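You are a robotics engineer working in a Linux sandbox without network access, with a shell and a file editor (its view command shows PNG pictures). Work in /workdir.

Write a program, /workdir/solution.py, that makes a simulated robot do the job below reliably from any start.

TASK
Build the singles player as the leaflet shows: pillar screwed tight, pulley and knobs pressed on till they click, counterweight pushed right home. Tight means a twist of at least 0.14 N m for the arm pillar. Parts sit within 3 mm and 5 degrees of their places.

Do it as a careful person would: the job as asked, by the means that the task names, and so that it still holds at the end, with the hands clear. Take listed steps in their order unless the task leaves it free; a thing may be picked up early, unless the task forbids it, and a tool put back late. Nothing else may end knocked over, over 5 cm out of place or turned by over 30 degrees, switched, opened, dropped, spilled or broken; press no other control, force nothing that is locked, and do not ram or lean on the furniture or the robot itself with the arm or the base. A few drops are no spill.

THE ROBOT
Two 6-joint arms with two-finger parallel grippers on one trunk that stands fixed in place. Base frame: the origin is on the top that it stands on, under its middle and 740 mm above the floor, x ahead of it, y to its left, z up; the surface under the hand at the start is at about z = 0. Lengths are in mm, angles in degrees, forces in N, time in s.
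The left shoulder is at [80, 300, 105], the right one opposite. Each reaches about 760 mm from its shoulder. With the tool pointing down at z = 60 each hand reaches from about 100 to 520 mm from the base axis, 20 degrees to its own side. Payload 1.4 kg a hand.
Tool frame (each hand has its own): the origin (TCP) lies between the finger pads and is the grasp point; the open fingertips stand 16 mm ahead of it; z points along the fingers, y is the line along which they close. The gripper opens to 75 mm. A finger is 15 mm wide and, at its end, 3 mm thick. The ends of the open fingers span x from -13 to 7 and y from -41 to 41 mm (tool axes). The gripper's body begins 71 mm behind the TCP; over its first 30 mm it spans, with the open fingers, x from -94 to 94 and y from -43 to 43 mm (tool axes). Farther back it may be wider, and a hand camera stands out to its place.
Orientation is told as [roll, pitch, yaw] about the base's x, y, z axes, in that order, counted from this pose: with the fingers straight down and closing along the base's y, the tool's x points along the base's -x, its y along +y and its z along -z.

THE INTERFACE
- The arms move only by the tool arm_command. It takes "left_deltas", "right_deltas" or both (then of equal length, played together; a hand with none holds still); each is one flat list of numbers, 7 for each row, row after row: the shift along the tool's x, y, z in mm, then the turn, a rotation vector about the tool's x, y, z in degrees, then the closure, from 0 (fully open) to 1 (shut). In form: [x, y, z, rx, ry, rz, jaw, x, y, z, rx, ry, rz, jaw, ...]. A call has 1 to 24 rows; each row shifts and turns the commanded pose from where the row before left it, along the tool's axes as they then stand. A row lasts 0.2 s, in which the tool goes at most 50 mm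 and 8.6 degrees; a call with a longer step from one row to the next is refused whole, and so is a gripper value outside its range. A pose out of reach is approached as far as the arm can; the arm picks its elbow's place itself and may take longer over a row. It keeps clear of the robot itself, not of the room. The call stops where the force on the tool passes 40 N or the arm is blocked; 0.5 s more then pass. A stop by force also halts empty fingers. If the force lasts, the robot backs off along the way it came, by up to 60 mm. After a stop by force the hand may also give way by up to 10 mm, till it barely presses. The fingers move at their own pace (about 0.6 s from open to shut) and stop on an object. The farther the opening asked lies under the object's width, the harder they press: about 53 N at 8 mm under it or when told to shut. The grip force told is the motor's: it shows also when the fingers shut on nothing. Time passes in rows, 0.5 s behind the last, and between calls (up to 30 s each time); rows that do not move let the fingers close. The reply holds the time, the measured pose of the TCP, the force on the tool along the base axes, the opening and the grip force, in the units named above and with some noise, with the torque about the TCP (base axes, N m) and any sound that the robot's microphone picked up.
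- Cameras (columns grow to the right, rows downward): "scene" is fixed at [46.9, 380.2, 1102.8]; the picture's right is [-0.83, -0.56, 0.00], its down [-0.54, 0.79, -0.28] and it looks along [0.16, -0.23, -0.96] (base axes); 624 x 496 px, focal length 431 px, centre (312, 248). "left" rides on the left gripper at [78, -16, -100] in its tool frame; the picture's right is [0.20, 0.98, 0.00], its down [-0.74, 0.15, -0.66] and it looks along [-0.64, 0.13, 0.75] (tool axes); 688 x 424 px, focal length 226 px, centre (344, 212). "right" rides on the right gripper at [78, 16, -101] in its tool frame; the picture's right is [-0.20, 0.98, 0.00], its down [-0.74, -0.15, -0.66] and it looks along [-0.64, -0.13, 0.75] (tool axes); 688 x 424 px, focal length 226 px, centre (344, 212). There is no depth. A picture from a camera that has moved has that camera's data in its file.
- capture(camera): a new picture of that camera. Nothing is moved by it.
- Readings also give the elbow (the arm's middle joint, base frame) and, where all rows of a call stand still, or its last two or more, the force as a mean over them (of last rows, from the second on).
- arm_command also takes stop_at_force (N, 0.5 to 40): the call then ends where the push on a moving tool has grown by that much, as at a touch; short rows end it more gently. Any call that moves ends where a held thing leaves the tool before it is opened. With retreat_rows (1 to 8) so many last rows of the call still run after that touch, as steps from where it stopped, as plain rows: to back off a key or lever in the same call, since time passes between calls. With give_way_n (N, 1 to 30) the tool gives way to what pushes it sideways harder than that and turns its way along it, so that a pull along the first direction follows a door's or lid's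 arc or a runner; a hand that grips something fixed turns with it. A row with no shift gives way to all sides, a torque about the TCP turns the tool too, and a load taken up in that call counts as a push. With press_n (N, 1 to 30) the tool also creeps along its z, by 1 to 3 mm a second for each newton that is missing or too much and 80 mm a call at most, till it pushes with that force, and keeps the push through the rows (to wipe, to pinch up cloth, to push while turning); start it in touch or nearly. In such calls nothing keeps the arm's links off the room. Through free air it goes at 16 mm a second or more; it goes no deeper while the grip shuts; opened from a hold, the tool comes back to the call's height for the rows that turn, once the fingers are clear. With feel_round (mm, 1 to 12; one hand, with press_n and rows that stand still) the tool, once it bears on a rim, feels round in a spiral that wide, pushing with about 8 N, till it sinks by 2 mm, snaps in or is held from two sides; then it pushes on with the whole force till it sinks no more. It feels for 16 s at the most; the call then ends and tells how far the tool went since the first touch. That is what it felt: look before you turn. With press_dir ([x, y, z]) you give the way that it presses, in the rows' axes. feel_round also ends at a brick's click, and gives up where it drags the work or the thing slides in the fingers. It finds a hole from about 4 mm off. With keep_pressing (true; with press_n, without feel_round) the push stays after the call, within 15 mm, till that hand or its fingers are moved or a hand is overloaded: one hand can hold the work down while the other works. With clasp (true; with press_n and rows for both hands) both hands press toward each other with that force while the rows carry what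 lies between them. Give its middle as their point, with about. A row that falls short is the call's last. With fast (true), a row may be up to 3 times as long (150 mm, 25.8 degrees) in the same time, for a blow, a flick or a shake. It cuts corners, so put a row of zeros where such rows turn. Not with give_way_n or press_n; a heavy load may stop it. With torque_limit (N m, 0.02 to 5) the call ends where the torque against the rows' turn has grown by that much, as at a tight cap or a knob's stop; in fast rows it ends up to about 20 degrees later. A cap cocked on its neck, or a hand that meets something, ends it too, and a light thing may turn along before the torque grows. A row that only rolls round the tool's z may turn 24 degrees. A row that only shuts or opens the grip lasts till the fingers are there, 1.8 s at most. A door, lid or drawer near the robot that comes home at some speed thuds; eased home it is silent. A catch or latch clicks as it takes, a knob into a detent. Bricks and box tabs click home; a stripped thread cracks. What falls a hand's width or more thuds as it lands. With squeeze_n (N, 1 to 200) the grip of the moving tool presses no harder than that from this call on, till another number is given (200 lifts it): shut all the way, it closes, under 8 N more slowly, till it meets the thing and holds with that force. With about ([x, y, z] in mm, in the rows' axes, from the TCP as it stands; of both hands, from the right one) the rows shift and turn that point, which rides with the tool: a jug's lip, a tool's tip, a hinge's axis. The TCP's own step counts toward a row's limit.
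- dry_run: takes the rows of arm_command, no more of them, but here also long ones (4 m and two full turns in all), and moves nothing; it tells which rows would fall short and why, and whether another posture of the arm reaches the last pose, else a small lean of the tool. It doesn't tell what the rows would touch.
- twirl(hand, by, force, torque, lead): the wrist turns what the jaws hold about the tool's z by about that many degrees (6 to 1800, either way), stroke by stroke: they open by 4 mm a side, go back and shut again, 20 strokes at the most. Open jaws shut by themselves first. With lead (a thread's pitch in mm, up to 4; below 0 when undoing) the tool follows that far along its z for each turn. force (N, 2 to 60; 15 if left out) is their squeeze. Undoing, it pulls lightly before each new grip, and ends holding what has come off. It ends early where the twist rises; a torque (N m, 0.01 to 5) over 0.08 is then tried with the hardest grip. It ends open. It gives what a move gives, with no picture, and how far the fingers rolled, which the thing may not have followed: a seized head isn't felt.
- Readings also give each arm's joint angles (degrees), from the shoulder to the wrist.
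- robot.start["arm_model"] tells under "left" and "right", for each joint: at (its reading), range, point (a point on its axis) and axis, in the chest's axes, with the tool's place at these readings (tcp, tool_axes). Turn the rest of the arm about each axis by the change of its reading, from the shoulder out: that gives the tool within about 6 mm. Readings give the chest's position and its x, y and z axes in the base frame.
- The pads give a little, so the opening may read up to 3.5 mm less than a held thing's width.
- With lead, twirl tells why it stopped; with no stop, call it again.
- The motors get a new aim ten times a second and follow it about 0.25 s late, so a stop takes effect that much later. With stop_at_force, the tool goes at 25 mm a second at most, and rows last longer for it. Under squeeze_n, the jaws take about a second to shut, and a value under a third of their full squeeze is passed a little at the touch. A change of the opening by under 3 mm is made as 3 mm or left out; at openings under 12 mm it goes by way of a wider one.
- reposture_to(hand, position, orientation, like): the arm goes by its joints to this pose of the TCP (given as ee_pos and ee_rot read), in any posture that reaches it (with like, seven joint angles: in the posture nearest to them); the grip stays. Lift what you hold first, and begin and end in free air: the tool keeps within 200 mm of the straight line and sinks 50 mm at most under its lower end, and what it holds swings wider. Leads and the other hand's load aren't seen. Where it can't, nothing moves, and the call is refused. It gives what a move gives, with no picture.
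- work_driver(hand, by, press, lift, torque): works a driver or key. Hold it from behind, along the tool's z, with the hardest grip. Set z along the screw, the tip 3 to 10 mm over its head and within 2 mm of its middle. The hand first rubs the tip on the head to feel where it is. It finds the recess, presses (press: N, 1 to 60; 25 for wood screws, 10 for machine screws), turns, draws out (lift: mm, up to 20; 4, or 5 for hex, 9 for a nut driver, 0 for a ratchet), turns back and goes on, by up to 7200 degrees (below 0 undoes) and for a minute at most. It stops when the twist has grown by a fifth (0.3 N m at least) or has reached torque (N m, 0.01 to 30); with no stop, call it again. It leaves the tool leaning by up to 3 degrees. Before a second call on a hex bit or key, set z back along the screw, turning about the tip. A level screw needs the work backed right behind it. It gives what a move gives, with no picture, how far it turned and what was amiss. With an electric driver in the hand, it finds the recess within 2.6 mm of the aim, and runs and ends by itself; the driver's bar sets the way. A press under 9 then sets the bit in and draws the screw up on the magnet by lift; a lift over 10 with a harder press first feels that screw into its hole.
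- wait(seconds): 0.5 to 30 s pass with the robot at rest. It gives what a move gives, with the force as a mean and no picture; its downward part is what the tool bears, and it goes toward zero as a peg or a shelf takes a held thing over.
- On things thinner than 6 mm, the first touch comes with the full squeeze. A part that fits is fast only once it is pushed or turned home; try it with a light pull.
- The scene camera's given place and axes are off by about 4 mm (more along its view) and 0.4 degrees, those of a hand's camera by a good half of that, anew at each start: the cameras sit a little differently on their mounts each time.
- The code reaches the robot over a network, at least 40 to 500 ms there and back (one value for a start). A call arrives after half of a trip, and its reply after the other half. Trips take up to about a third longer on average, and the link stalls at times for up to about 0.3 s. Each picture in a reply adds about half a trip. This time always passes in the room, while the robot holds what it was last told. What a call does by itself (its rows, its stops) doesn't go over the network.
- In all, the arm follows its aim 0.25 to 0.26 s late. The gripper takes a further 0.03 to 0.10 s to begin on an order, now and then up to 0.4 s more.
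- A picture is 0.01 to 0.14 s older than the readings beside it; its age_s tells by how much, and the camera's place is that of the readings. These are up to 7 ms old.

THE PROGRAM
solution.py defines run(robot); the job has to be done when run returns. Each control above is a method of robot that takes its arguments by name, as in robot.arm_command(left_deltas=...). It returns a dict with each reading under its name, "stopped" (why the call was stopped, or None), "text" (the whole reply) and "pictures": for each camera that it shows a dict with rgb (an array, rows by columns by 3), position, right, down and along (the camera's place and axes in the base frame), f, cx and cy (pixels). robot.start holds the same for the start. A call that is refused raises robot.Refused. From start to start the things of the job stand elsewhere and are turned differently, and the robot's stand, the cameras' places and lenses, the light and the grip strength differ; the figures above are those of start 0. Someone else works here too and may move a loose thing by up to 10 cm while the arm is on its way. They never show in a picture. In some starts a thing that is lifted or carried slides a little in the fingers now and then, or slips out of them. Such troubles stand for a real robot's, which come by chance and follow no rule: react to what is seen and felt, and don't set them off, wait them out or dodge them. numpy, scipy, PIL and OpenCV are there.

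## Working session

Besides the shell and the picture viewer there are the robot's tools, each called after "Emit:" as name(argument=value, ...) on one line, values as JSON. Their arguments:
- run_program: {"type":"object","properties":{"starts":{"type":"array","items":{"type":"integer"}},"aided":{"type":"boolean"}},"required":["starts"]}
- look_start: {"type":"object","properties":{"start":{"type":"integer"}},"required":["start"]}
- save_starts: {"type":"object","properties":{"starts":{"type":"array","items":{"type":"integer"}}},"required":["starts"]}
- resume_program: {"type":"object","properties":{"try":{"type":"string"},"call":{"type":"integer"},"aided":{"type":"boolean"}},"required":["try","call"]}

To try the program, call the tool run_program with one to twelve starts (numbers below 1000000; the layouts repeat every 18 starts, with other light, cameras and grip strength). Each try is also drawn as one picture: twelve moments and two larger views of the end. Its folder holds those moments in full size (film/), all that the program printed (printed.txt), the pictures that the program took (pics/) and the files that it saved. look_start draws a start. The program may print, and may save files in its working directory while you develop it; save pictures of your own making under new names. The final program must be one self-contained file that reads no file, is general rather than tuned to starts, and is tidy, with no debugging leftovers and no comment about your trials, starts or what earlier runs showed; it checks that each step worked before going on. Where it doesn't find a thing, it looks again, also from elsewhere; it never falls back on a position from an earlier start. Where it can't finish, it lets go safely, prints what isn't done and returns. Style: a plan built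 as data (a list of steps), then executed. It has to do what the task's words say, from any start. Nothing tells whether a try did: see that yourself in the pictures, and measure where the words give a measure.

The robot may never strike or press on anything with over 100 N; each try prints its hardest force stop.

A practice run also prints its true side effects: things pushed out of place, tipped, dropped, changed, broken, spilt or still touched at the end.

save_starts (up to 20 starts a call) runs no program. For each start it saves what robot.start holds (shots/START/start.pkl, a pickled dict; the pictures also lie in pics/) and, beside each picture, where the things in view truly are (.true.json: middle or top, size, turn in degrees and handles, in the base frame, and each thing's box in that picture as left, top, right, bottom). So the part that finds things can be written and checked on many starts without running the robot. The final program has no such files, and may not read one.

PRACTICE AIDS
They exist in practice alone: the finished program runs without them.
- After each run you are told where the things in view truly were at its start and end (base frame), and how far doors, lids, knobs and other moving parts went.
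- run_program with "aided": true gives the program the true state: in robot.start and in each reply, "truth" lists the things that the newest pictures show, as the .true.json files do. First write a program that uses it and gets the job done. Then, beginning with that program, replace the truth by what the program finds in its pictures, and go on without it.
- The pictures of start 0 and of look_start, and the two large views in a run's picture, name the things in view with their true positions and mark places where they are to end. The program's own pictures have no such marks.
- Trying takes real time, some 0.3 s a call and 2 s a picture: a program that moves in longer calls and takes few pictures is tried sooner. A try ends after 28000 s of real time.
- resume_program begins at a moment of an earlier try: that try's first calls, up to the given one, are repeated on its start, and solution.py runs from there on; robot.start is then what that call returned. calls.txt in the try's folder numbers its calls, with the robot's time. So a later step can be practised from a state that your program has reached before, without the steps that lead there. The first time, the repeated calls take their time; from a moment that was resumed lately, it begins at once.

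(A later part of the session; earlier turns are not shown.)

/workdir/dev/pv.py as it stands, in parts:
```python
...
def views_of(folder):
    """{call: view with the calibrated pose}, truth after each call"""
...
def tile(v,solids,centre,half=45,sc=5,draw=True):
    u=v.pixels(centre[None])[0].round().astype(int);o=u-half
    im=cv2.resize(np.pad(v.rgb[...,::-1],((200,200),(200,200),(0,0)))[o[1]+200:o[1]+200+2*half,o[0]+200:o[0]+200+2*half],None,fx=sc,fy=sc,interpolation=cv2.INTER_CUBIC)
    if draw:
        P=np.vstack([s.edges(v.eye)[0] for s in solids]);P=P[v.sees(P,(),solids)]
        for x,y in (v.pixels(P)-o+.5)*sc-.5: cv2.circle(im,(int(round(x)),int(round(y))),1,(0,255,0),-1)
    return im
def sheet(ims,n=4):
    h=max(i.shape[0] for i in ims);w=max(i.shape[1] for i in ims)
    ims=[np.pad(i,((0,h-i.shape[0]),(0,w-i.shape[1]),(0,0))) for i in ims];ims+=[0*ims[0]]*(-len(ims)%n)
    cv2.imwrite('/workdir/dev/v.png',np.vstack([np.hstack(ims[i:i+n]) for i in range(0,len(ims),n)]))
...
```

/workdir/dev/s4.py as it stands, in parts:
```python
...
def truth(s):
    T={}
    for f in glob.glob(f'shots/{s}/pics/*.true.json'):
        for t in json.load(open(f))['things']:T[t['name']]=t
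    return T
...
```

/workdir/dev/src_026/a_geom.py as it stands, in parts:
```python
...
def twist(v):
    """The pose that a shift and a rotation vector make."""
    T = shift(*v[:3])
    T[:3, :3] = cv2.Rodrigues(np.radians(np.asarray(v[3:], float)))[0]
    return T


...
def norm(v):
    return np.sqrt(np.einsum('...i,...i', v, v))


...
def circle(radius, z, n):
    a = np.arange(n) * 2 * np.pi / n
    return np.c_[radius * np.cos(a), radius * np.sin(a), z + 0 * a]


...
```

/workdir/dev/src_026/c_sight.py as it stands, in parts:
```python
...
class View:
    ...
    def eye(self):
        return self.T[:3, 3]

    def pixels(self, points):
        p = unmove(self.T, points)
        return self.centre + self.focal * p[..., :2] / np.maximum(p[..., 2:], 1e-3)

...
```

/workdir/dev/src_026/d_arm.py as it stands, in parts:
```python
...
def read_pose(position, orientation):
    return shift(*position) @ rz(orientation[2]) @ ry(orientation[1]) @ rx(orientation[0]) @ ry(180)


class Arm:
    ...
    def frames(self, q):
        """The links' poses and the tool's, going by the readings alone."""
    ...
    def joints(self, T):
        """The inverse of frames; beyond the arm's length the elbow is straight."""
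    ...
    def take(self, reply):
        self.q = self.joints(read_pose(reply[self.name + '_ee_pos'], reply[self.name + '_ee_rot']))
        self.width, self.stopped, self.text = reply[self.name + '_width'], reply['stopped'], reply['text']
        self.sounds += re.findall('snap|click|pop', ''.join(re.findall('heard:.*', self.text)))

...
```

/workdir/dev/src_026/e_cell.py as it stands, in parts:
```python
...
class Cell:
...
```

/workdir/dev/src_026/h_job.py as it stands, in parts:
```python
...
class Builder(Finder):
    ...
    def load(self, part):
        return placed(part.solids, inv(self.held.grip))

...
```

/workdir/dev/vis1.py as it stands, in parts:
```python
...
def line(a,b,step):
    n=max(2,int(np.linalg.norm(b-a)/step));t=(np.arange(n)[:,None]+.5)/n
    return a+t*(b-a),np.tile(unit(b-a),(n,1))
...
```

```bash
cd /workdir/dev; cat > lg.py <<'E'
"""gathers (q, way, lag) of free moves"""
from pv import *
import glob,pickle
class F: start=pickle.load(open('/workdir/shots/0/start.pkl','rb'));Refused=Exception
R={}
for f in sorted(glob.glob('/workdir/runs/02[56]_*')):
    d=pickle.load(open(f+'/data.pkl','rb'));c=Cell(F)
    for a in c.arms: a.take(d['start']);a.aim=a.frames(a.q)[-1];R[f[-8:],a.name]=[]
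    for i,(n,k,r,p) in enumerate(d['log']):
        if 't' not in r: continue
        for a in c.arms:
            q0=a.q;a.take(r)
            if n=='arm_command' and a.name+'_deltas' in k:
                rows=np.array(k[a.name+'_deltas']).reshape(-1,7);Q=[a.joints(a.aim)]
                for row in rows: a.aim=a.aim@twist(row[:6]);Q.append(a.joints(a.aim))
                Q=np.array(Q)
                if r['stopped']: a.aim=a.frames(a.q)[-1];continue
                if 'press_n' in k or 'torque_limit' in k or 'out of reach' in r['text']: continue
                way=np.sign(a.q-q0)
                # monotone at the end
                run=np.zeros(6)
                for j in range(6):
                    s=np.diff(Q[:,j])[::-1];w=np.sign(s[np.argmax(abs(s)>.02)]);t=0
                    for x in s:
                        if x*w<-.02: break
                        t+=abs(x)
                    run[j]=t if w==way[j] else 0
                R[f[-8:],a.name].append(dict(n=i+1,q=a.q,dq=a.q-q0,way=way,run=run,lag=Q[-1]-a.q,rows=len(rows),f=norm(np.array(r[a.name+'_force'])),jaw=rows[-1,6],z=a.frames(a.q)[-1][2,3]))
            elif n=='reposture_to' and k['hand']==a.name: a.aim=read_pose(k['position'],k['orientation'])
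pickle.dump(R,open('lg.pkl','wb'))
E
export OMP_NUM_THREADS=1 OPENBLAS_NUM_THREADS=1; time python3 lg.py; cat > lg2.py <<'E'
import pickle,numpy as np
np.set_printoptions(precision=2,suppress=True,linewidth=200)
PLAY=np.array([.3,.7,.47,.34,.35,.4])
R=pickle.load(open('lg.pkl','rb'))
for key,L in R.items():
    L=[l for l in L if l['rows']>=4 and l['f']<12]
    lag,way,ok=(np.array([l[k] for l in L]) for k in('lag','way','run'));ok=(ok>2)&(abs(np.array([l['dq'] for l in L]))>1)
    p=np.array([[np.median(lag[ok[:,j]&(way[:,j]==s),j]) for j in range(6)] for s in(1,-1)])
    sd=np.array([np.median(abs(lag[ok[:,j],j]-np.where(way[ok[:,j],j]>0,p[0,j],p[1,j])))*1.48 for j in range(6)])
    print(*key,len(L),'half/PLAY',(p[0]-p[1])/2/PLAY,'mid/PLAY',p.mean(0)/PLAY,'sd/PLAY',sd/PLAY)
E
python3 lg2.py | head -50
```

```text
start100 left 130 half/PLAY [0.78 0.76 1.34 1.23 1.46 0.83] mid/PLAY [-0.21  0.17 -1.07  0.86  0.2  -0.26] sd/PLAY [0.77 0.54 0.76 0.75 0.85 0.79]
start100 right 57 half/PLAY [0.6  0.91 1.05 1.56 1.53 0.87] mid/PLAY [-0.11 -0.06  0.03 -0.12  0.14  0.02] sd/PLAY [0.62 0.48 1.25 1.35 0.62 0.92]
start102 left 121 half/PLAY [0.73 0.8  1.11 1.06 1.23 0.82] mid/PLAY [-0.33  0.03 -0.53  0.29  0.15 -0.2 ] sd/PLAY [0.71 0.39 0.69 0.83 0.64 0.49]
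start102 right 72 half/PLAY [1.08 0.82 1.45 1.44 1.08 0.86] mid/PLAY [-0.09  0.07  0.04 -0.25 -0.21  0.06] sd/PLAY [0.57 0.43 0.74 0.85 0.62 0.55]
start103 left 144 half/PLAY [0.7  0.76 1.34 1.04 1.34 0.73] mid/PLAY [-0.12 -0.02 -0.3   0.07  0.13 -0.08] sd/PLAY [0.56 0.37 0.71 0.86 0.89 0.44]
start103 right 28 half/PLAY [1.12 0.49 1.45 1.66 0.93 0.9 ] mid/PLAY [-0.3  -0.1   0.56 -0.65 -0.29 -0.12] sd/PLAY [0.45 0.44 0.46 0.52 0.43 0.59]
start105 left 115 half/PLAY [0.97 0.58 1.24 1.27 1.32 0.85] mid/PLAY [-0.34 -0.15 -0.29  0.04 -0.1  -0.43] sd/PLAY [0.59 0.42 0.67 0.82 0.54 0.57]
start105 right 51 half/PLAY [0.89 0.85 1.19 1.16 1.01 1.26] mid/PLAY [ 0.17  0.26 -0.46 -0.   -0.12  0.23] sd/PLAY [0.56 0.42 0.51 0.51 0.88 0.78]
start106 left 129 half/PLAY [0.91 0.75 1.14 1.45 1.13 0.81] mid/PLAY [ 0.21  0.06 -0.37  0.07  0.09  0.07] sd/PLAY [0.47 0.26 0.54 0.66 0.48 0.46]
start106 right 39 half/PLAY [1.13 0.65 0.73 1.3  1.08 1.17] mid/PLAY [-0.44  0.01  0.41 -0.35  0.19 -0.43] sd/PLAY [0.61 0.44 0.86 1.02 0.62 0.59]
start107 left 94 half/PLAY [0.51 0.67 1.03 1.18 1.47 1.06] mid/PLAY [ 0.54 -0.01 -0.53  0.1  -0.18  0.46] sd/PLAY [0.83 0.63 0.59 0.51 0.63 0.85]
start107 right 65 half/PLAY [0.59 0.66 1.04 1.36 1.21 1.14] mid/PLAY [ 0.08 -0.13  0.47 -0.91 -0.08  0.05] sd/PLAY [0.75 0.42 0.94 1.2  0.52 0.55]
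start111 left 132 half/PLAY [0.6  0.74 1.15 1.44 1.35 0.69] mid/PLAY [ 0.22 -0.07 -0.21  0.17  0.    0.18] sd/PLAY [0.66 0.4  0.71 0.78 0.7  0.66]
start111 right 80 half/PLAY [0.61 0.81 1.14 1.6  1.33 1.07] mid/PLAY [-0.35  0.16 -0.6   0.25 -0.07 -0.29] sd/PLAY [0.7  0.62 0.64 0.97 0.49 0.64]
_start90 left 112 half/PLAY [0.83 0.75 1.31 0.88 0.99 1.34] mid/PLAY [-0.15  0.32 -0.69  0.44  0.25  0.09] sd/PLAY [0.63 0.38 0.65 0.71 0.5  0.67]
_start90 right 62 half/PLAY [0.56 0.76 1.21 1.12 1.27 0.81] mid/PLAY [ 0.7   0.14 -0.15 -0.48  0.09  0.27] sd/PLAY [0.88 0.48 0.51 0.77 0.82 0.66]
_start91 left 121 half/PLAY [0.51 0.85 1.08 1.11 1.53 1.27] mid/PLAY [-0.2  -0.   -0.59  0.24  0.07 -0.4 ] sd/PLAY [0.39 0.51 0.72 0.82 0.7  0.45]
_start91 right 40 half/PLAY [0.87 0.58 1.14 1.14 1.54 0.79] mid/PLAY [ 0.24  0.15 -0.13 -0.31  0.12 -0.06] sd/PLAY [0.82 0.37 0.49 0.41 0.57 0.95]
_start92 left 21 half/PLAY [1.03 0.7  1.   1.19 1.04 0.54] mid/PLAY [-0.28  0.14 -0.05 -0.34 -0.29 -0.36] sd/PLAY [0.3  0.38 0.67 0.31 0.66 0.77]
_start92 right 161 half/PLAY [0.63 0.76 1.26 1.55 1.14 0.85] mid/PLAY [ 0.18 -0.   -0.19  0.07  0.59  0.19] sd/PLAY [0.55 0.49 0.58 1.03 1.11 0.8 ]
_start94 left 103 half/PLAY [0.96 0.79 1.23 1.28 1.18 1.26] mid/PLAY [-0.08  0.11 -0.1  -0.26  0.01  0.12] sd/PLAY [0.46 0.41 0.57 0.89 0.52 0.48]
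_start94 right 85 half/PLAY [0.75 0.7  1.16 0.93 1.34 1.15] mid/PLAY [ 0.12 -0.07  0.09 -0.01  0.07  0.28] sd/PLAY [0.75 0.48 1.02 0.92 0.8  0.7 ]
_start96 left 87 half/PLAY [0.69 0.75 1.07 1.29 0.96 1.22] mid/PLAY [ 0.48  0.09 -0.56  0.39 -0.26  0.13] sd/PLAY [0.67 0.56 0.79 0.83 0.61 0.56]
_start96 right 94 half/PLAY [0.45 0.84 1.29 1.19 1.45 0.7 ] mid/PLAY [ 0.04  0.31 -1.    0.63  0.17  0.27] sd/PLAY [0.98 0.41 0.65 0.94 0.82 0.73]
start108 left 113 half/PLAY [0.96 0.67 1.24 1.1  1.01 1.1 ] mid/PLAY [-0.07  0.22 -0.52 -0.01 -0.13 -0.13] sd/PLAY [0.76 0.44 0.58 0.7  0.56 0.83]
start108 right 49 half/PLAY [0.8  0.61 1.23 1.35 1.13 0.91] mid/PLAY [ 0.04  0.02  0.14 -0.37 -0.02 -0.05] sd/PLAY [0.65 0.28 0.52 0.64 0.7  0.68]
start112 left 152 half/PLAY [0.93 0.73 1.01 1.24 1.16 1.16] mid/PLAY [-0.3  -0.09  0.02 -0.72 -0.1  -0.12] sd/PLAY [0.62 0.51 0.72 0.77 0.64 0.73]
start112 right 86 half/PLAY [0.88 0.67 1.16 1.14 1.52 1.21] mid/PLAY [-0.22  0.14 -0.11 -0.15 -0.04  0.09] sd/PLAY [0.81 0.63 0.79 1.06 0.65 0.6 ]
start113 left 53 half/PLAY [0.73 0.67 0.9  0.91 1.36 0.88] mid/PLAY [-0.66 -0.25  0.5  -0.59 -0.36 -0.36] sd/PLAY [0.61 0.44 0.77 0.82 0.57 0.69]
start113 right 100 half/PLAY [0.78 0.75 1.33 1.61 1.21 1.15] mid/PLAY [-0.06 -0.11 -0.32  0.21  0.01  0.19] sd/PLAY [0.69 0.8  0.89 0.7  0.83 0.72]
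start114 left 80 half/PLAY [1.02 0.72 1.03 0.91 0.78 0.89] mid/PLAY [-0.35 -0.36  0.22 -0.47 -0.1  -0.28] sd/PLAY [0.67 0.43 0.43 0.85 0.53 0.68]
start114 right 103 half/PLAY [0.81 0.69 1.17 1.34 1.49 0.88] mid/PLAY [-0.03  0.   -0.35  0.04  0.07 -0.12] sd/PLAY [0.51 0.47 0.7  0.75 0.41 0.53]
start115 left 72 half/PLAY [0.67 0.82 1.15 1.32 1.26 1.22] mid/PLAY [ 0.16  0.11 -0.36  0.03  0.13  0.17] sd/PLAY [0.38 0.51 0.72 0.75 0.27 0.52]
start115 right 81 half/PLAY [0.68 0.83 1.3  1.14 1.3  1.07] mid/PLAY [ 0.07 -0.18 -0.38  0.23  0.41  0.1 ] sd/PLAY [0.36 0.52 0.74 0.82 0.57 0.58]
start116 left 21 half/PLAY [0.74 0.67 1.1  0.98 1.33 0.81] mid/PLAY [-0.25  0.16  0.01 -0.31  0.24 -0.02] sd/PLAY [0.47 0.3  0.34 0.43 0.75 0.54]
start116 right 140 half/PLAY [0.97 0.78 1.26 1.25 1.17 1.21] mid/PLAY [-0.31 -0.07 -0.46  0.02  0.04 -0.09] sd/PLAY [0.71 0.46 0.6  0.64 0.57 0.54]
start117 left 72 half/PLAY [0.95 0.83 1.36 1.48 1.36 1.16] mid/PLAY [ 0.37 -0.17  0.08 -0.3   0.44  0.36] sd/PLAY [0.99 0.42 0.63 0.67 0.75 0.93]
start117 right 94 half/PLAY [0.95 0.84 1.14 1.4  1.4  0.95] mid/PLAY [ 0.11 -0.26  0.03 -0.3  -0.37 -0.01] sd/PLAY [0.4  0.39 0.58 0.9  0.67 0.49]
start119 left 18 half/PLAY [0.92 0.65 1.07 0.88 1.64 1.27] mid/PLAY [ 0.12  0.18 -0.34  0.01 -0.03  0.25] sd/PLAY [0.47 0.43 0.33 0.61 0.37 0.37]
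start119 right 154 half/PLAY [0.87 0.77 1.09 1.02 1.41 1.03] mid/PLAY [-0.17 -0.17  0.02 -0.2   0.12  0.08] sd/PLAY [0.77 0.6  0.67 0.81 0.74 1.01]
start120 left 119 half/PLAY [0.78 0.81 1.05 1.26 1.17 1.06] mid/PLAY [-0.1   0.02 -0.41  0.2   0.11  0.11] sd/PLAY [0.79 0.52 0.78 0.78 0.67 0.53]
start120 right 73 half/PLAY [0.38 0.79 1.28 0.94 1.4  0.95] mid/PLAY [-0.66  0.34 -0.51  0.32 -0.13  0.07] sd/PLAY [1.1  0.35 1.16 1.05 0.77 1.18]
start122 left 131 half/PLAY [0.9  0.86 1.28 0.95 1.08 1.12] mid/PLAY [ 0.19  0.3  -0.28 -0.1  -0.16 -0.15] sd/PLAY [0.73 0.52 0.83 1.   0.62 0.75]
start122 right 22 half/PLAY [0.69 0.66 0.93 1.04 1.17 0.88] mid/PLAY [ 0.34 -0.17  0.8  -0.72  0.35 -0.03] sd/PLAY [0.99 0.26 0.57 0.29 0.27 0.68]
start129 left 284 half/PLAY [0.79 0.62 1.19 1.44 1.37 0.8 ] mid/PLAY [ 0.02  0.05 -0.08 -0.2   0.01 -0.06] sd/PLAY [0.79 0.42 0.58 0.79 0.54 0.66]
start129 right 125 half/PLAY [0.87 0.56 1.03 1.27 1.31 0.99] mid/PLAY [-0.6  -0.03 -0.51  0.83 -0.04 -0.47] sd/PLAY [0.83 0.47 0.7  0.8  0.79 0.76]
start130 left 116 half/PLAY [1.04 0.78 1.3  1.48 0.97 1.19] mid/PLAY [ 0.03 -0.03  0.06 -0.32 -0.1  -0.01] sd/PLAY [0.61 0.37 0.81 0.73 0.75 0.79]
start130 right 62 half/PLAY [0.71 0.67 1.12 1.   1.44 0.76] mid/PLAY [ 0.05  0.23 -0.16 -0.01  0.06  0.1 ] sd/PLAY [0.95 0.36 0.54 0.87 0.87 0.46]
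real	0m8.591s
user	0m8.477s
sys	0m0.104s
```

```bash
cd /workdir/dev; cat > lg3.py <<'E'
import pickle,numpy as np,cv2
PLAY=np.array([.3,.7,.47,.34,.35,.4])
R=pickle.load(open('lg.pkl','rb'))
keys=[('start129','left'),('start130','left'),('start112','left'),('start119','right')]
im=np.full((4*220,6*260,3),255,np.uint8)
for i,key in enumerate(keys):
    L=[l for l in R[key] if l['rows']>=4 and l['f']<12]
    for j in range(6):
        P=[(l['q'][j],l['lag'][j],l['way'][j]) for l in L if l['run'][j]>2 and abs(l['dq'][j])>1];P=np.array(P)
        lo,hi=P[:,0].min(),P[:,0].max()
        cv2.line(im,(j*260,i*220+110),(j*260+250,i*220+110),(0,0,0));cv2.putText(im,f'{j} {lo:.0f}..{hi:.0f}',(j*260,i*220+14),0,.45,(0,0,0))
        for q,lag,w in P: cv2.circle(im,(int(j*260+5+240*(q-lo)/(hi-lo)),int(i*220+110-lag*70)),2,(0,0,255) if w>0 else (255,0,0),-1)
cv2.imwrite('v.png',im)
E
python3 lg3.py
```

```text
(no output)
```

View /workdir/dev/v.png

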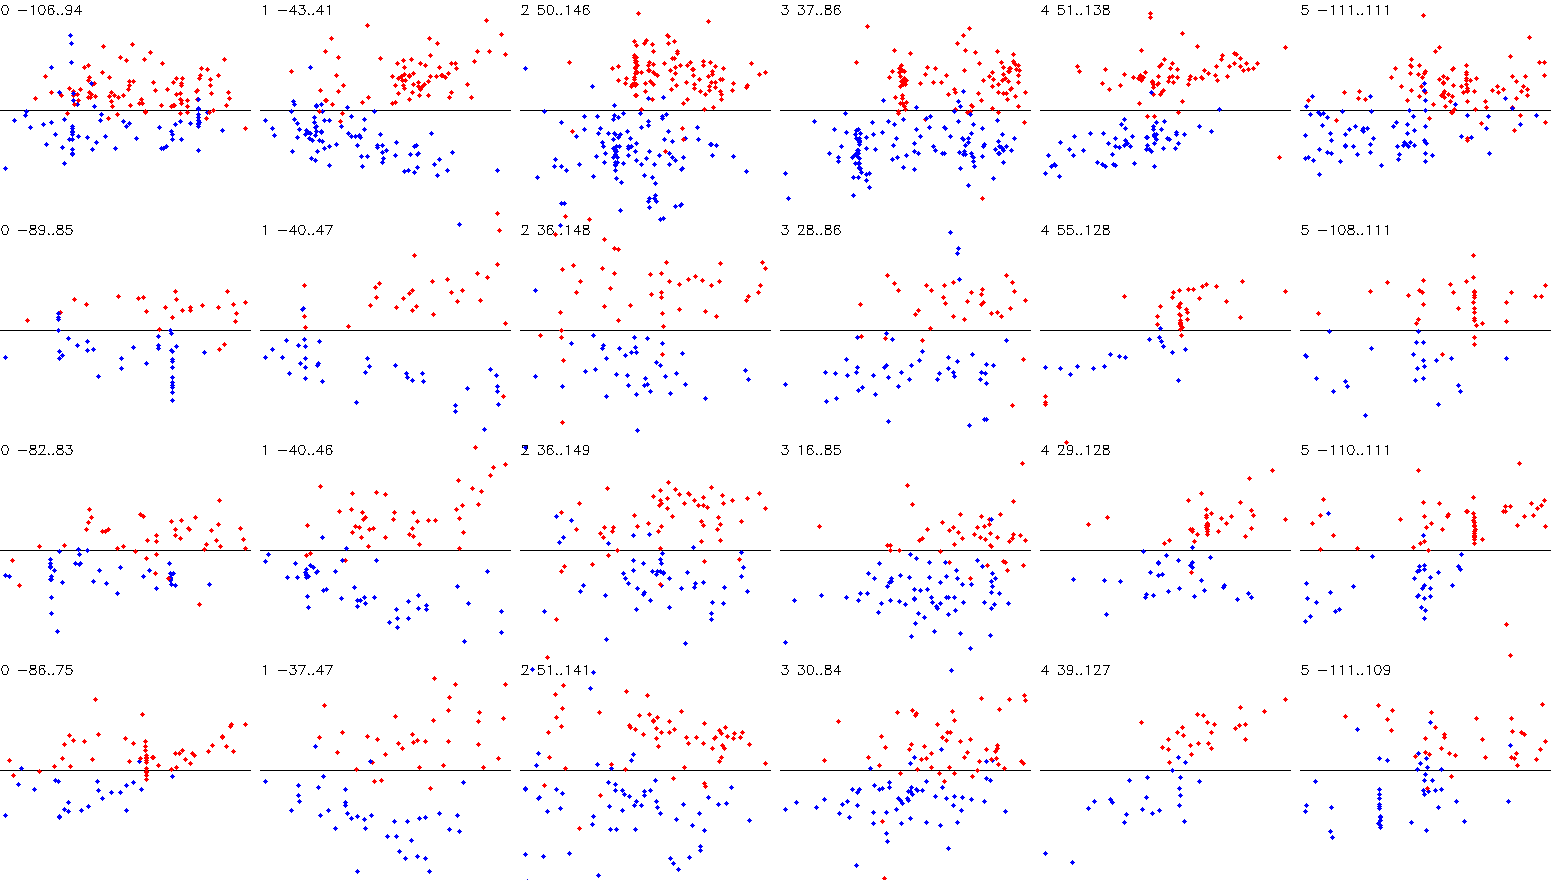

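```bash
cd /workdir/dev; python3 - <<'E'
s=open('lg.py').read()
s=s.replace("R[f[-8:],a.name]=[]","R[f[-8:],a.name]=[];a.seg=0")
s=s.replace("if r['stopped']: a.aim=a.frames(a.q)[-1];continue","if r['stopped']: a.aim=a.frames(a.q)[-1];a.seg+=1;a.why='stop';continue")
s=s.replace("a.aim=read_pose(k['position'],k['orientation'])","a.aim=read_pose(k['position'],k['orientation']);a.seg+=1;a.why='repo'")
s=s.replace("dict(n=i+1,","dict(n=i+1,t=r['t'],seg=a.seg,why=getattr(a,'why','start'),aim=a.aim,JG=np.array([a.joints(twist(.1*e)@a.aim)-Q[-1] for e in np.eye(6)]).T*10,")
open('lg.py','w').write(s)
E
export OMP_NUM_THREADS=1 OPENBLAS_NUM_THREADS=1; python3 lg.py; cat > lg4.py <<'E'
import pickle,numpy as np,collections
np.set_printoptions(precision=2,suppress=True,linewidth=200)
PLAY=np.array([.3,.7,.47,.34,.35,.4])
R=pickle.load(open('lg.pkl','rb'))
tot=collections.defaultdict(list);k=0
for key,L0 in R.items():
  for seg in sorted({l['seg'] for l in L0}):
    L=[l for l in L0 if l['rows']>=4 and l['f']<12 and l['seg']==seg]
    if len(L)<22: continue
    A,b,js=[],[],[]
    for l in L:
        for j in range(6):
            if l['run'][j]>2 and abs(l['dq'][j])>1:
                e=np.eye(6)[j];load=np.sin(np.radians(l['q'][1]))
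                A.append(np.r_[e*l['way'][j],(j==1)*l['way'][j]*load,e,-l['JG'][j]]);b.append(l['lag'][j]);js.append(j)
    A,b,js=np.array(A),np.array(b),np.array(js);o=[]
    for name,cols in (('half',range(7)),('mid',range(13)),('G',[*range(7),*range(13,19)]),('both',range(19))):
        M=A[:,list(cols)];x=np.linalg.lstsq(M,b,rcond=None)[0];r=b-M@x
        sd=np.array([1.48*np.median(abs(r[js==j])) for j in range(6)])/PLAY;tot[name].append(sd)
        if name=='G' and k<30: k+=1;print(*key,seg,L[0]['why'],len(L),'half',x[:7],'G',x[7:])
for n,v in tot.items(): print(n,np.nanmean(v,0))
E
python3 lg4.py
```

```text
start100 left 0 start 65 half [0.23 0.55 0.57 0.4  0.43 0.31 0.49] G [-0.79 -1.03 -0.38 -0.12  0.18  0.07]
start100 left 1 stop 35 half [0.25 0.38 0.46 0.46 0.47 0.34 0.89] G [-0.89 -1.05 -0.82  0.08  0.1   0.05]
start100 left 4 stop 29 half [0.2  0.61 0.63 0.47 0.45 0.4  0.54] G [ 0.43 -0.49 -2.16 -0.05 -0.24  0.25]
start100 right 0 start 36 half [0.14 0.57 0.49 0.48 0.67 0.21 0.32] G [ 0.7   3.33  2.09  0.4   0.03 -0.12]
start102 left 0 start 31 half [0.31 0.57 0.46 0.39 0.43 0.42 0.21] G [ 0.3  -0.49 -1.3   0.02 -0.14  0.01]
start102 left 2 repo 51 half [0.13 0.5  0.55 0.41 0.44 0.36 0.63] G [-0.91 -0.54 -0.89  0.11  0.25 -0.06]
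start102 right 0 start 52 half [0.3  0.53 0.7  0.56 0.39 0.4  0.12] G [-0.05 -0.16  0.25 -0.02 -0.03 -0.01]
start103 left 0 start 35 half [0.27 0.54 0.56 0.35 0.51 0.31 0.38] G [-0.52 -0.38  1.62 -0.14  0.1  -0.05]
start103 left 3 repo 53 half [0.16 0.56 0.47 0.3  0.5  0.23 0.12] G [-0.93 -1.43  1.03 -0.17  0.14  0.08]
start103 left 6 stop 37 half [0.19 0.52 0.66 0.44 0.42 0.25 0.51] G [-0.32  1.08 -2.17  0.22 -0.07 -0.08]
start103 right 0 start 28 half [0.21 0.5  0.76 0.43 0.29 0.29 0.6 ] G [ 1.68 -0.03 -0.54 -0.12 -0.17  0.  ]
start105 left 0 start 31 half [0.2  0.48 0.46 0.39 0.47 0.34 0.37] G [ 0.78  0.3  -0.78 -0.04  0.03  0.01]
start105 left 1 repo 60 half [0.18 0.51 0.6  0.46 0.6  0.29 0.46] G [-2.1   0.12 -0.58  0.19  0.29 -0.13]
start105 left 4 stop 22 half [0.16 0.41 0.61 0.44 0.42 0.29 0.51] G [ 0.22 -2.79  0.22  0.02  0.17  0.35]
start105 right 0 start 43 half [0.28 0.57 0.48 0.35 0.4  0.51 0.48] G [-1.34 -1.95 -0.88 -0.19  0.14  0.05]
start106 left 0 start 33 half [0.39 0.49 0.5  0.45 0.46 0.32 0.25] G [ 0.58 -0.24 -0.47  0.03 -0.02  0.05]
start106 left 1 repo 59 half [0.23 0.57 0.54 0.5  0.3  0.35 0.39] G [-1.35  1.    0.07  0.06  0.18 -0.04]
start106 right 0 start 36 half [0.22 0.5  0.53 0.38 0.39 0.32 0.49] G [ 0.85  0.9   0.35  0.06 -0.11  0.1 ]
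start107 left 0 start 90 half [0.14 0.57 0.48 0.45 0.45 0.47 0.57] G [-0.06  0.75 -0.98  0.09  0.07  0.08]
start107 right 0 start 57 half [0.13 0.53 0.6  0.48 0.49 0.34 0.5 ] G [ 1.51  0.3   0.4  -0.07 -0.05 -0.09]
start111 left 0 start 45 half [0.24 0.48 0.53 0.55 0.5  0.28 0.41] G [ 0.09 -0.41  0.56 -0.1   0.13  0.05]
start111 left 1 repo 61 half [0.12 0.47 0.51 0.42 0.3  0.35 0.44] G [ 0.13 -0.61  0.23 -0.03  0.14  0.09]
start111 left 4 stop 22 half [0.21 0.54 0.71 0.47 0.38 0.21 0.67] G [-0.43 -1.01 -0.73 -0.17 -0.04  0.26]
start111 right 0 start 43 half [0.19 0.56 0.55 0.5  0.53 0.42 0.61] G [-1.25 -0.25 -0.78 -0.07  0.07  0.05]
start111 right 1 repo 37 half [0.19 0.62 0.52 0.44 0.33 0.46 0.4 ] G [-0.86 -0.73 -1.23 -0.21  0.11 -0.01]
_start90 left 0 start 72 half [0.26 0.49 0.58 0.28 0.32 0.47 0.38] G [-1.89  1.2  -0.76 -0.04 -0.01 -0.19]
_start90 left 4 stop 23 half [0.2  0.49 0.55 0.51 0.25 0.56 0.69] G [-1.64  0.56  0.04  0.09  0.21 -0.15]
_start90 right 0 start 56 half [0.24 0.47 0.52 0.36 0.42 0.36 0.44] G [-0.17  0.7   1.41  0.15  0.12 -0.16]
_start91 left 0 start 76 half [0.19 0.54 0.52 0.36 0.62 0.45 0.61] G [-0.85 -1.42  0.45 -0.1   0.15  0.03]
_start91 left 5 repo 23 half [0.18 0.33 0.52 0.34 0.29 0.37 0.96] G [-1.62  1.29 -0.41  0.16  0.3  -0.09]
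half [0.79 0.42 0.89 0.95 0.75 0.76]
mid [0.67 0.36 0.74 0.79 0.64 0.62]
G [0.59 0.32 0.62 0.73 0.59 0.57]
both [0.57 0.29 0.57 0.71 0.55 0.52]
```

```bash
cd /workdir; python3 - <<'E'
import re,glob,collections
import numpy as np
st=collections.Counter();rows=[]
for f in sorted(glob.glob('runs/02[56]_*/log.txt')):
    L=open(f).read().split('\n');part=None
    for i,l in enumerate(L):
        m=re.search(r'plan (.*?) (left|right)',l)
        if m: part=m[1]
        m=re.search(r'\[(\d+)\] creep ([\d.]+) (True|False) short ([-\d.]+) lateral \[(.*?)\]',l)
        if m:
            until,ok,short=float(m[2]),m[3]=='True',float(m[4]);first='held' in L[i+1] and 'TRUE' in L[i+1] and 'seat' in L[i-1] and 'creep' not in L[i-3]
            st[first,ok]+=1
            if not ok: rows.append((f[5:17],int(m[1]),part,first,until,short,m[5],'feel' in ''.join(L[i+1:i+4])))
print(st)
for r in rows:
    if r[3] or r[5]-r[4]>3.6: print(*r)
print(np.histogram([r[5]-r[4] for r in rows if not r[3]],np.arange(0,9,.5))[0])
E
```

```text
Counter({(True, True): 284, (False, True): 216, (False, False): 99, (True, False): 24})
025_start100 521 arm rest True 16.2 19.8 -0.4 -0.4  0.3 False
025_start102 186 platter hub False 34.0 41.4  0.  -0.5  0.  True
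025_start103 210 platter hub False 34.0 39.6 -0.1  0.   0.  True
025_start105 518 tone arm True 28.5 31.5 0.  0.7 0.  False
025_start105 561 counterweight True 30.2 32.9 -0.1  0.6 -0.5 False
025_start105 617 volume knob True 13.5 16.5 -0.6  0.2  0.2 False
025_start105 632 volume knob False 6.5 10.6  0.2  0.3 -0.1 True
025_start106 375 arm pillar True 15.3 17.4 0.2 0.6 0.  False
025_start106 486 arm rest False 9.2 13.0 0.  0.3 0.  True
025_start106 530 tone arm True 28.5 31.2 -2.   0.4  0.5 False
025_start107 601 volume knob False 6.5 10.6  0.2 -0.8  0.  True
025_start107 641 speed knob False 6.5 12.3 -0.2 -0.7  0.1 True
025_start111 673 arm rest True 16.2 22.2 -0.7  0.4  0.3 False
025_start111 682 arm rest False 9.2 17.6  0.4  0.1 -0.2 True
025_start90/ 601 volume knob False 6.5 10.8  0.8  0.2 -0.2 True
025_start90/ 615 volume knob False 6.5 10.8 0.1 0.1 0.  True
025_start90/ 638 volume knob False 6.5 11.0 -0.4  0.   0.1 True
025_start90/ 652 volume knob True 13.5 16.3 -0.1  0.6  0.  False
025_start90/ 660 volume knob False 6.5 10.5 -0.9  0.2  0.2 True
025_start91/ 362 arm pillar True 15.3 17.0  0.1 -0.2  0.1 False
025_start91/ 368 arm pillar False 8.3 15.0 -0.3 -0.8 -0.3 True
025_start91/ 615 volume knob False 6.5 14.9 -0.9  0.   0.4 True
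025_start91/ 647 speed knob True 13.5 19.1 -0.7  0.1  0.3 False
025_start91/ 656 speed knob False 6.5 16.8  0.3  1.8 -0.1 True
025_start92/ 233 motor pulley True 15.0 16.7 -0.6 -0.2  0.2 False
025_start92/ 652 counterweight True 30.2 32.8 -0.1 -0.3 -0.5 False
025_start94/ 126 brass bearing True 51.0 53.9  1.1 -0.1 -0.2 False
025_start94/ 681 counterweight False 23.2 30.0 -0.1 -0.4 -0.2 False
025_start94/ 694 counterweight True 30.2 33.4  0.1 -0.4  0.3 False
025_start94/ 846 speed knob True 13.5 15.1  0.3 -0.7 -0.3 False
025_start94/ 850 speed knob False 6.5 17.5  0.3  0.3 -0.3 True
025_start96/ 199 platter hub True 41.0 42.9 -0.1 -0.2  0.  False
025_start96/ 628 counterweight False 23.2 27.5 0.1 1.  0.3 False
025_start96/ 649 counterweight False 23.2 27.8 -0.4  0.3 -1.  False
025_start96/ 675 counterweight False 23.2 27.7 0.1 0.4 0.4 False
025_start96/ 699 counterweight False 23.2 27.2 0.5 0.1 1.2 False
026_start108 223 motor pulley False 8.0 13.5 -0.3 -0.5  0.1 True
026_start108 500 arm rest True 16.2 17.8  0.3  0.  -0.1 False
026_start108 506 arm rest False 9.2 16.1  0.3 -0.8 -0.1 True
026_start108 622 volume knob False 6.5 13.3 0.1 0.1 0.  True
026_start112 907 speed knob False 6.5 10.9 -0.1 -0.9  0.1 True
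026_start112 925 speed knob False 6.5 13.2  3.1 -0.2 -2.4 True
026_start112 946 speed knob False 6.5 13.5 -1.1 -0.1  0.8 True
026_start112 1022 speed knob False 6.5 11.0 0.  0.2 0.  True
026_start112 1042 speed knob False 6.5 12.2 -0.1  1.1  0.2 True
026_start112 1060 speed knob False 6.5 11.3 -0.3  1.   0.4 True
026_start112 1077 speed knob False 6.5 13.7 -0.1  0.1  0.1 True
026_start112 1096 speed knob False 6.5 12.6 -0.3  0.4  0.4 True
026_start112 1109 speed knob True 13.5 14.3 -0.4  0.3  0.6 False
026_start112 1113 speed knob False 6.5 15.0  0.1 -0.6 -0.1 True
026_start113 526 tone arm True 28.5 30.0 -0.2  0.   0.1 False
026_start115 176 platter hub False 34.0 40.0  0.9 -0.4 -0.2 True
026_start115 217 motor pulley False 8.0 15.0 -1.   0.2  0.3 True
026_start115 332 singles adapter False 14.0 17.7 -0.7 -0.1  0.2 True
026_start117 214 motor pulley False 8.0 13.7  0.5 -0.1 -0.1 True
026_start117 561 counterweight False 23.2 28.5 0.3 0.2 0.7 False
026_start117 645 speed knob False 6.5 13.8 0.  0.1 0.  True
026_start119 230 motor pulley False 8.0 14.4 -0.6 -0.1  0.2 True
026_start119 413 arm pillar False 8.3 13.3 -0.7 -0.5  0.1 True
026_start119 768 speed knob False 6.5 12.2 -0.1  0.1  0.  True
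026_start120 256 idler wheel False 15.8 19.7  0.3  0.7 -0.1 True
026_start120 836 counterweight True 30.2 33.7  0.2 -3.2  0.5 False
026_start120 907 volume knob True 13.5 17.1 -0.4  0.6  0.1 False
026_start120 920 volume knob False 6.5 13.6  0.6  1.2 -0.2 True
026_start122 224 motor pulley False 8.0 16.0  0.6  0.1 -0.2 True
026_start122 604 speed knob True 13.5 16.4  0.  -0.2  0.  False
026_start122 608 speed knob False 6.5 16.8 0.  0.1 0.  True
026_start129 744 spoked platter False 7.5 12.4 -0.2 -0.5  0.  True
026_start129 1485 volume knob True 13.5 25.2  0.1 -1.  -0.1 False
026_start129 1495 volume knob False 6.5 25.2 -0.1 -0.4  0.1 True
026_start130 424 arm pillar False 8.3 12.9 -0.2  1.  -0.2 True
026_start130 748 speed knob True 13.5 18.1 -0.1 -0.4  0.1 False
026_start130 759 speed knob False 6.5 11.2 -0.4  0.3  0.3 True
[ 0  8 13 13  5  6  4  3  8  8  2  6  3  5  6  0  4]
```

```bash
cd /workdir/dev; cat > lg5.py <<'E'
import pickle,numpy as np,cv2
np.set_printoptions(precision=2,suppress=True,linewidth=200)
R=pickle.load(open('lg.pkl','rb'))
im=np.full((2*400,3*500,3),255,np.uint8)
for j in range(6):
    P=[]
    for key,L in R.items():
        ref=None
        for a,l in zip(L,L[1:]):
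            if a['rows']>=3 and abs(a['dq'][j])>.6 and a['run'][j]>.6: ref=(a['way'][j],a['lag'][j])
            elif a['rows']>=3: ref=None
            if ref and l['rows']==1 and l['jaw']==a['jaw'] and l['seg']==a['seg'] and l['f']<8:
                lead0=l['lag'][j]+l['dq'][j];P.append((ref[0]*(lead0-ref[1]),ref[0]*l['dq'][j]))
    P=np.array(P);x0,y0=(j%3)*500+330,(j//3)*400+200
    cv2.line(im,(x0-320,y0),(x0+160,y0),(0,0,0));cv2.line(im,(x0,y0-190),(x0,y0+190),(0,0,0));cv2.line(im,(x0,y0),(x0+130,y0-130),(0,200,0))
    for x,y in P:
        if -2.4<x<1.2 and abs(y)<1.4: cv2.circle(im,(int(x0+130*x),int(y0-130*y)),1,(0,0,255),-1)
cv2.imwrite('v.png',im)
E
python3 lg5.py
```

```text
(no output)
```

View /workdir/dev/v.png

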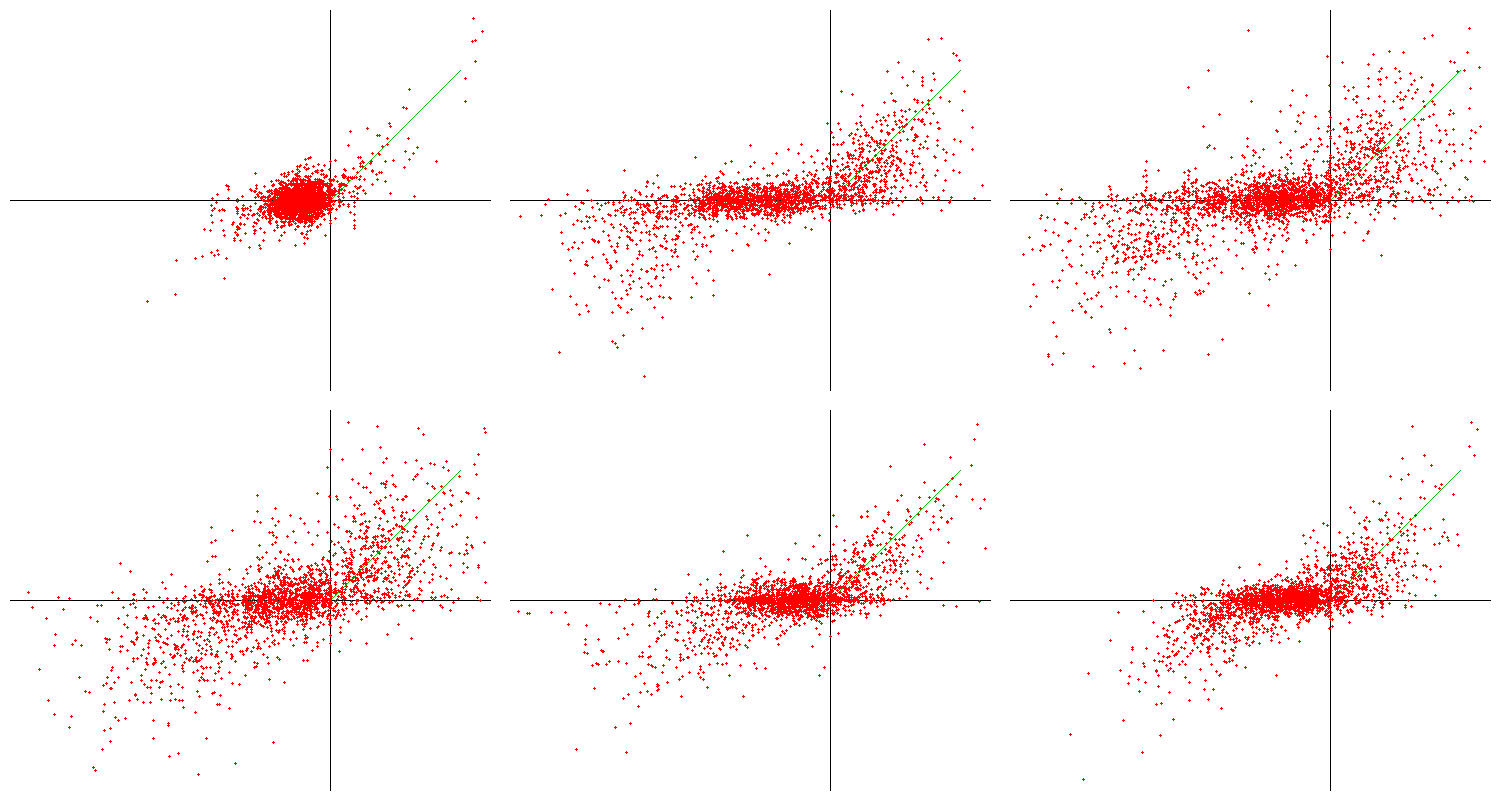

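```bash
cd /workdir/dev; for f in sb0 sb3 sb5; do echo "# $f"; cat $f.py; done; grep -n -A42 "plan speed knob" ../runs/026_start112/log.txt | cut -c1-190 | head -62
```

```text
# sb0
"""replays a logged try with its own program and records each in-hand look"""
import sys,os,pickle,zlib,importlib.util,tempfile,io,contextlib
os.chdir(tempfile.mkdtemp())
for run in sys.argv[1:]:
    f='/workdir/runs/'+run
    spec=importlib.util.spec_from_file_location('solution',f+'/solution.py');S=importlib.util.module_from_spec(spec);sys.modules['solution']=S;spec.loader.exec_module(S)
    S.say=lambda *a,**k:None
    R=S.Replay(f);out=[];i0=S.Builder.inspect
    def hold(h): return dict(arm=h.arm.name,pose=h.pose,grip=h.grip,width=h.width)
    def inspect(c,view,part,screens=()):
        out.append(dict(run=run,n=c.robot.n,part=part.name,both=bool(screens),held=hold(c.held),taken=hold(c.taken),first=c.held is c.taken,plinth=c.plinth,mat=c.mat,leaflet=c.leaflet,built=len(c.built),
            errs=[a.errors for a in c.arms],mounts=[a.mount for a in c.arms],q=view.q,q2=c.other(view.arm).q,width=view.width,file=R.files[R.i-1],pic=R.log[R.i-1][3][view.arm.name],truth=dict(c.robot.truth)))
        r=i0(c,view,part,screens);out[-1].update(after=c.held.grip,sup=r.support);return r
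    S.Builder.inspect=inspect
    spy=S.Spy(R)
    try:
        with contextlib.redirect_stdout(io.StringIO()): S._run(spy)
    except SystemExit as e: print(run,e)
    pickle.dump((out,spy.truth),open(f'/workdir/dev/ds/sb_{run}.pkl','wb'));print(run,len(out),R.i,len(R.log),flush=True)
# sb3
from sb1 import *
S=[]
for o in load():
    c,v,st=setup(o);part=st.part;S.append(o['sup'])
    if o['sup']>.56: continue
    r=c.inspect(v,part,placed(PLINTH,c.plinth)+c.assembly() if o['both'] else ())
    T=v.arm.tool();print(o['run'][9:],o['n'],o['part'],round(o['sup'],2),'->',round(r.support,2),untwist(inv(T)@r.pose@c.taken.grip).round(1),'tilt',round(angle_between(r.pose[:3,2],UP)),'true',o['truth'][part.name]['tilt'])
print(np.percentile(S,[1,5,25,50]))
# sb5
from sb1 import *
from sv import overlay
ims=[]
for a in sys.argv[1:]:
    run,n=a.split(':');o=next(o for o in load(run) if o['n']==int(n));c,v,st=setup(o);c.look=lambda arm:v;P0=c.plinth
    goal,seat=c.sight_both(st);P=seat@inv(st.seat);held=placed(c.load(st.part),v.arm.tool())
    im=cv2.resize(v.rgb[...,::-1],None,fx=2,fy=2,interpolation=cv2.INTER_CUBIC)
    overlay(v,placed(PLINTH+placed(c.assembly(),inv(c.plinth)),P),im,(0,255,0),2,held);overlay(v,held,im,(255,0,255),2)
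    print(a,untwist(inv(P0@st.seat)@seat));ims.append(im[:560])
sheet(ims,1)
249:[881 t1177] plan speed knob right final cost [0.4 0.6] q [  0.   4. 126.  32.  57. -55.] [68. 48. 54. 42. 90.  1.]
250-[885 t1184] study knob merit [0.87 0.8 ] change [0.  1.4 0.  0.  0.  0. ] at [ 374. -234.   17.] 0  TRUE [373.0, -235.0, 17.0] yaw 126.0 tilt 0
251-[890 t1190] grasp right lean 37 width -2.0 miss [-0.3  0.7  0.  -0.1 -0.3 -0.2]
252-[892 t1192]   held sup 0.87 114 slid [ 0.  -0.2  0.6  0.   0.   0. ] 
253-[896 t1199]   held sup 0.78 114 slid [ 0.  -0.3  0.8  0.   0.   0. ]  TRUE rel[ 0.4 -1.5 26. ] yaw 132.0 tilt 0
254-[896 t1199]   seat sup [0.75] [-2.2  0.3 -2.1  1.   0.1 -1.2]
255-    [901] creep 13.5 True short 11.8 lateral [ 1.7  0.2 -1.3] rot [-0.1  0.9  0.2]
256-[902 t1204]   held sup 0.76 115 slid [ 0.2 -0.2  0.8  0.   0.   0. ]  TRUE rel[ 1.5 -0.6 10. ] yaw 132.0 tilt 1
257-[902 t1204]   seat sup [0.73] [-2.4  0.2 -1.7  1.1  0.3 -1. ]
258-    [907] creep 6.5 False short 10.9 lateral [-0.1 -0.9  0.1] rot [-0.3  0.2  0.1]
259-   [909] arm_command press_n=8 feel_round=9 : the right tool went since the first touch: [4.6, 8.7, -6.3] | stopped in row 3 (right hand): it sank and bears again, or is held from two si
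260-    [912] push 4 short 3.3 miss [-10.   -2.3   4.2   0.1  -0.3   0.2] f [-0.5, -0.9, 5.9]
261-[912 t1220] enter 3.3 of 9
262-[915 t1223]   held sup 0.65 114 slid [ 1.  -0.6 -2.   0.   0.   0. ]  TRUE rel[-5.   4.1 16. ] yaw 139.0 tilt 47
263-[915 t1223]   seat sup [0.75] [-1.5  1.5 -1.9  0.9  0.3 -1. ]
264-    [920] creep 13.5 True short 13.9 lateral [ 4.   0.9 -3. ] rot [-0.6  1.3  0. ]
265-[921 t1228]   held sup 0.64 116 slid [ 2.4 -0.6 -3.6  0.  -0.1  0. ]  TRUE rel[ 6.2 -4.1 12. ] yaw 140.0 tilt 49
266-[921 t1228]   seat sup [0.75] [-2.3  0.5 -1.1  0.9  0.4 -1. ]
267-    [925] creep 6.5 False short 13.2 lateral [ 3.1 -0.2 -2.4] rot [-0.6 -0.1  0. ]
268-   [927] arm_command press_n=8 feel_round=9 : the right tool went since the first touch: [-1.5, -3.3, -3.5]
269-    [930] push 4 short 6.2 miss [  6.1  -2.2 -11.8   0.2  -0.3   0. ] f [-0.3, 2.1, 7.6]
270-[930 t1255] enter 6.2 of 9
271-[933 t1257]   held sup 0.6 119 slid [ 3.2 -0.4 -5.   0.  -0.1  0. ]  TRUE rel[11.9 -6.7 15. ] yaw 140.0 tilt 49
272-[933 t1257]   seat sup [0.72] [-1.8  3.1 -1.2  0.9  0.3 -1.5]
273-    [941] creep 13.5 True short 13.5 lateral [-1.4 -0.3  1.1] rot [0.3 0.3 0.2]
274-[942 t1265]   held sup 0.63 121 slid [ 3.8 -0.4 -6.1  0.  -0.1  0. ]  TRUE rel[-3.1  2.9 12. ] yaw 140.0 tilt 49
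275-[942 t1265]   seat sup [0.75] [ 0.1 -0.1 -1.6  1.   0.3  0.2]
276-    [946] creep 6.5 False short 13.5 lateral [-1.1 -0.1  0.8] rot [0.1 0.2 0.6]
277-   [948] arm_command press_n=8 feel_round=9 : the right tool went since the first touch: [-0.6, 0.7, -0.4]
278-    [951] push 4 short 4.7 miss [-7.5  0.6  0.6  0.3 -0.5  0.1] f [-3.7, -7.7, 3.1]
279-[951 t1292] enter 4.7 of 9
280-    [961] push 30 short -8.2 miss [ 7.1 -1.  12.2  0.1 -0.4  0. ] f [-0.3, 1.4, 28.4]
281-[965 t1309]   seat sup [0.74] [ 0.8  0.  -1.7  1.   0.1  0.5]
282-[965 t1309] check knob merit [0.5  0.55] [-0.2  1.1 -1.  -0.4 -0.6  0. ] fast False  TRUE rel[-13.6   9.    0. ] yaw 154.0 tilt 86 plinth [370.0, 142.0] -84.0
283-[971 t1322]   seat sup [0.67] [ 2.  -2.8 -0.5  0.1  0.1  1.6]
284-[971 t1322] check knob merit [0.19 0.3 ] GONE fast False  TRUE rel[-13.6   9.    0. ] yaw 154.0 tilt 86 plinth [370.0, 142.0] -84.0
285-[971 t1322] TROUBLE speed knob the speed knob is not in its place
286-[988 t1353] find speed knob 4 0.83 [278. 258.  56.] 90  TRUE rel[-13.6   9.    0. ] yaw 154.0 tilt 86
287:[990 t1353] plan speed knob left final cost [1.3 0.9] q [ 50.   4. 130.  63. 124. -62.] [-17. -19. 141.  54.  39. -88.]
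288-[1000 t1373] study knob merit [0.83 0.73] change [ 0.   0.6 -3.6 -1.1  0.   0. ] at [280. 261.  56.] 90  TRUE rel[-13.6   9.    0. ] yaw 154.0 tilt 86
289-[1006 t1381] grasp left lean 38 width -3.1 miss [-1.3  0.6 -0.1 -0.5 -0.3 -0.4]
290-[1008 t1382]   held sup 0.71 110 slid [ 0.4  0.7 -0.5  0.   0.   0. ] 
291-[1012 t1390]   held sup 0.68 109 slid [ 0.2  0.5 -0.3  0.   0.   0. ]  TRUE rel[-7.2  2.3 16. ] yaw -138.0 tilt 174
292-[1012 t1390]   seat sup [0.7] [ 2.4 -1.3  0.4  0.2 -0.2  1.4]
293-    [1016] creep 13.5 True short 13.5 lateral [ 0.2  0.3 -0.2] rot [ 0.9 -0.1 -0.2]
294-[1017 t1394]   held sup 0.69 109 slid [ 0.2  0.5 -0.2  0.   0.   0. ]  TRUE rel[-1.4  0.7 12. ] yaw -139.0 tilt 176
295-[1017 t1394]   seat sup [0.7] [ 2.9 -1.7  0.4  0.1 -0.1  1.2]
296-    [1022] creep 6.5 False short 11.0 lateral [0.  0.2 0. ] rot [ 1.3  0.  -0.3]
297-   [1024] arm_command press_n=8 feel_round=9 : the left tool went since the first touch: [6.7, -2.9, -1.9]
298-    [1027] push 4 short 9.2 miss [-10.3   7.3  -0.4  -0.2  -0.6  -1.1] f [-5.0, 3.8, 12.7]
299-[1027 t1421] enter 9.2 of 9
300-[1030 t1423]   held sup 0.74 108 slid [-0.4  0.4 -0.7  0.   0.   0. ]  TRUE rel[ 2.9 12.3 19. ] yaw -138.0 tilt 172
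301-[1030 t1423]   seat sup [0.68] [ 2.7 -1.4  0.6  0.1 -0.2  1.4]
302-    [1035] creep 13.5 True short 14.0 lateral [ 0.3  0.3 -0.4] rot [ 0.8  0.6 -1.1]
303-[1036 t1428]   held sup 0.66 109 slid [-0.1  0.4 -1.4  0.   0.   0. ]  TRUE rel[-1.5 -0.3 13. ] yaw -138.0 tilt 171
304-[1036 t1428]   seat sup [0.71] [ 2.6 -1.5  0.4  0.1 -0.2  1.2]
305-    [1042] creep 6.5 False short 12.2 lateral [-0.1  1.1  0.2] rot [1.4 0.8 0.2]
306-   [1044] arm_command press_n=8 feel_round=9 : the left tool went since the first touch: [1.9, 0.6, -1.4]
307-    [1047] push 4 short 9.9 miss [-9.6  6.5 -2.6 -0.4 -1.2 -1.3] f [-4.3, 4.4, 12.5]
308-[1047 t1456] enter 9.9 of 9
309-[1050 t1458]   held sup 0.67 88 slid [-0.3  0.4 -2.2  0.   0.   0. ]  TRUE rel[ 0.8 11.5 16. ] yaw -137.0 tilt 168
310-[1050 t1458]   seat sup [0.69] [ 3.5 -1.7  0.7  0.1 -0.1  1.3]
```

```bash
cd /workdir; grep -h TROUBLE runs/02[456]_*/log.txt | sed 's/^\[[^]]*\] TROUBLE //' | sed -E 's/^(.*) (the|no) .*(is not to be seen|is not where|is not in its|does not go on|come down|rightly|swung|did not come|stopped|cannot|can take|nowhere|free way|no room).*/\3/' | sort | uniq -c | sort -rn | head -20; grep -l "not to be seen" runs/02[456]_*/log.txt | while read f; do echo $f; grep -A2 "not to be seen" $f | grep -E "TROUBLE|find" | cut -c1-170; done; cd dev; export OMP_NUM_THREADS=1 OPENBLAS_NUM_THREADS=1; cat > t1.py <<'E'
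from pv import *
c,get,out,d=views_of('026_start112')
ims=[]
for n in sorted(out):
    if n in (885,892,896,915,921) or 970<n<1013:
        v=get(n);t=v.truth['speed knob'];p=np.array(t['centre'],float)
        u=v.pixels(p[None])[0]
        if (u>0).all() and (u<v.size).all():
            im=tile(v,[],p,30,5,False);cv2.putText(im,f"{n} {t['tilt']}",(4,14),0,.5,(0,255,0));ims.append(im)
sheet(ims,5)
E
python3 t1.py
```

```text
     30 stopped
     23 is not where
     19 free way
      9 come down
      9 can take
      8 rightly
      7 is not in its
      5 brass bearing no hand can get at the brass bearing
      2 does not go on
      2 cannot
      1 nowhere
```

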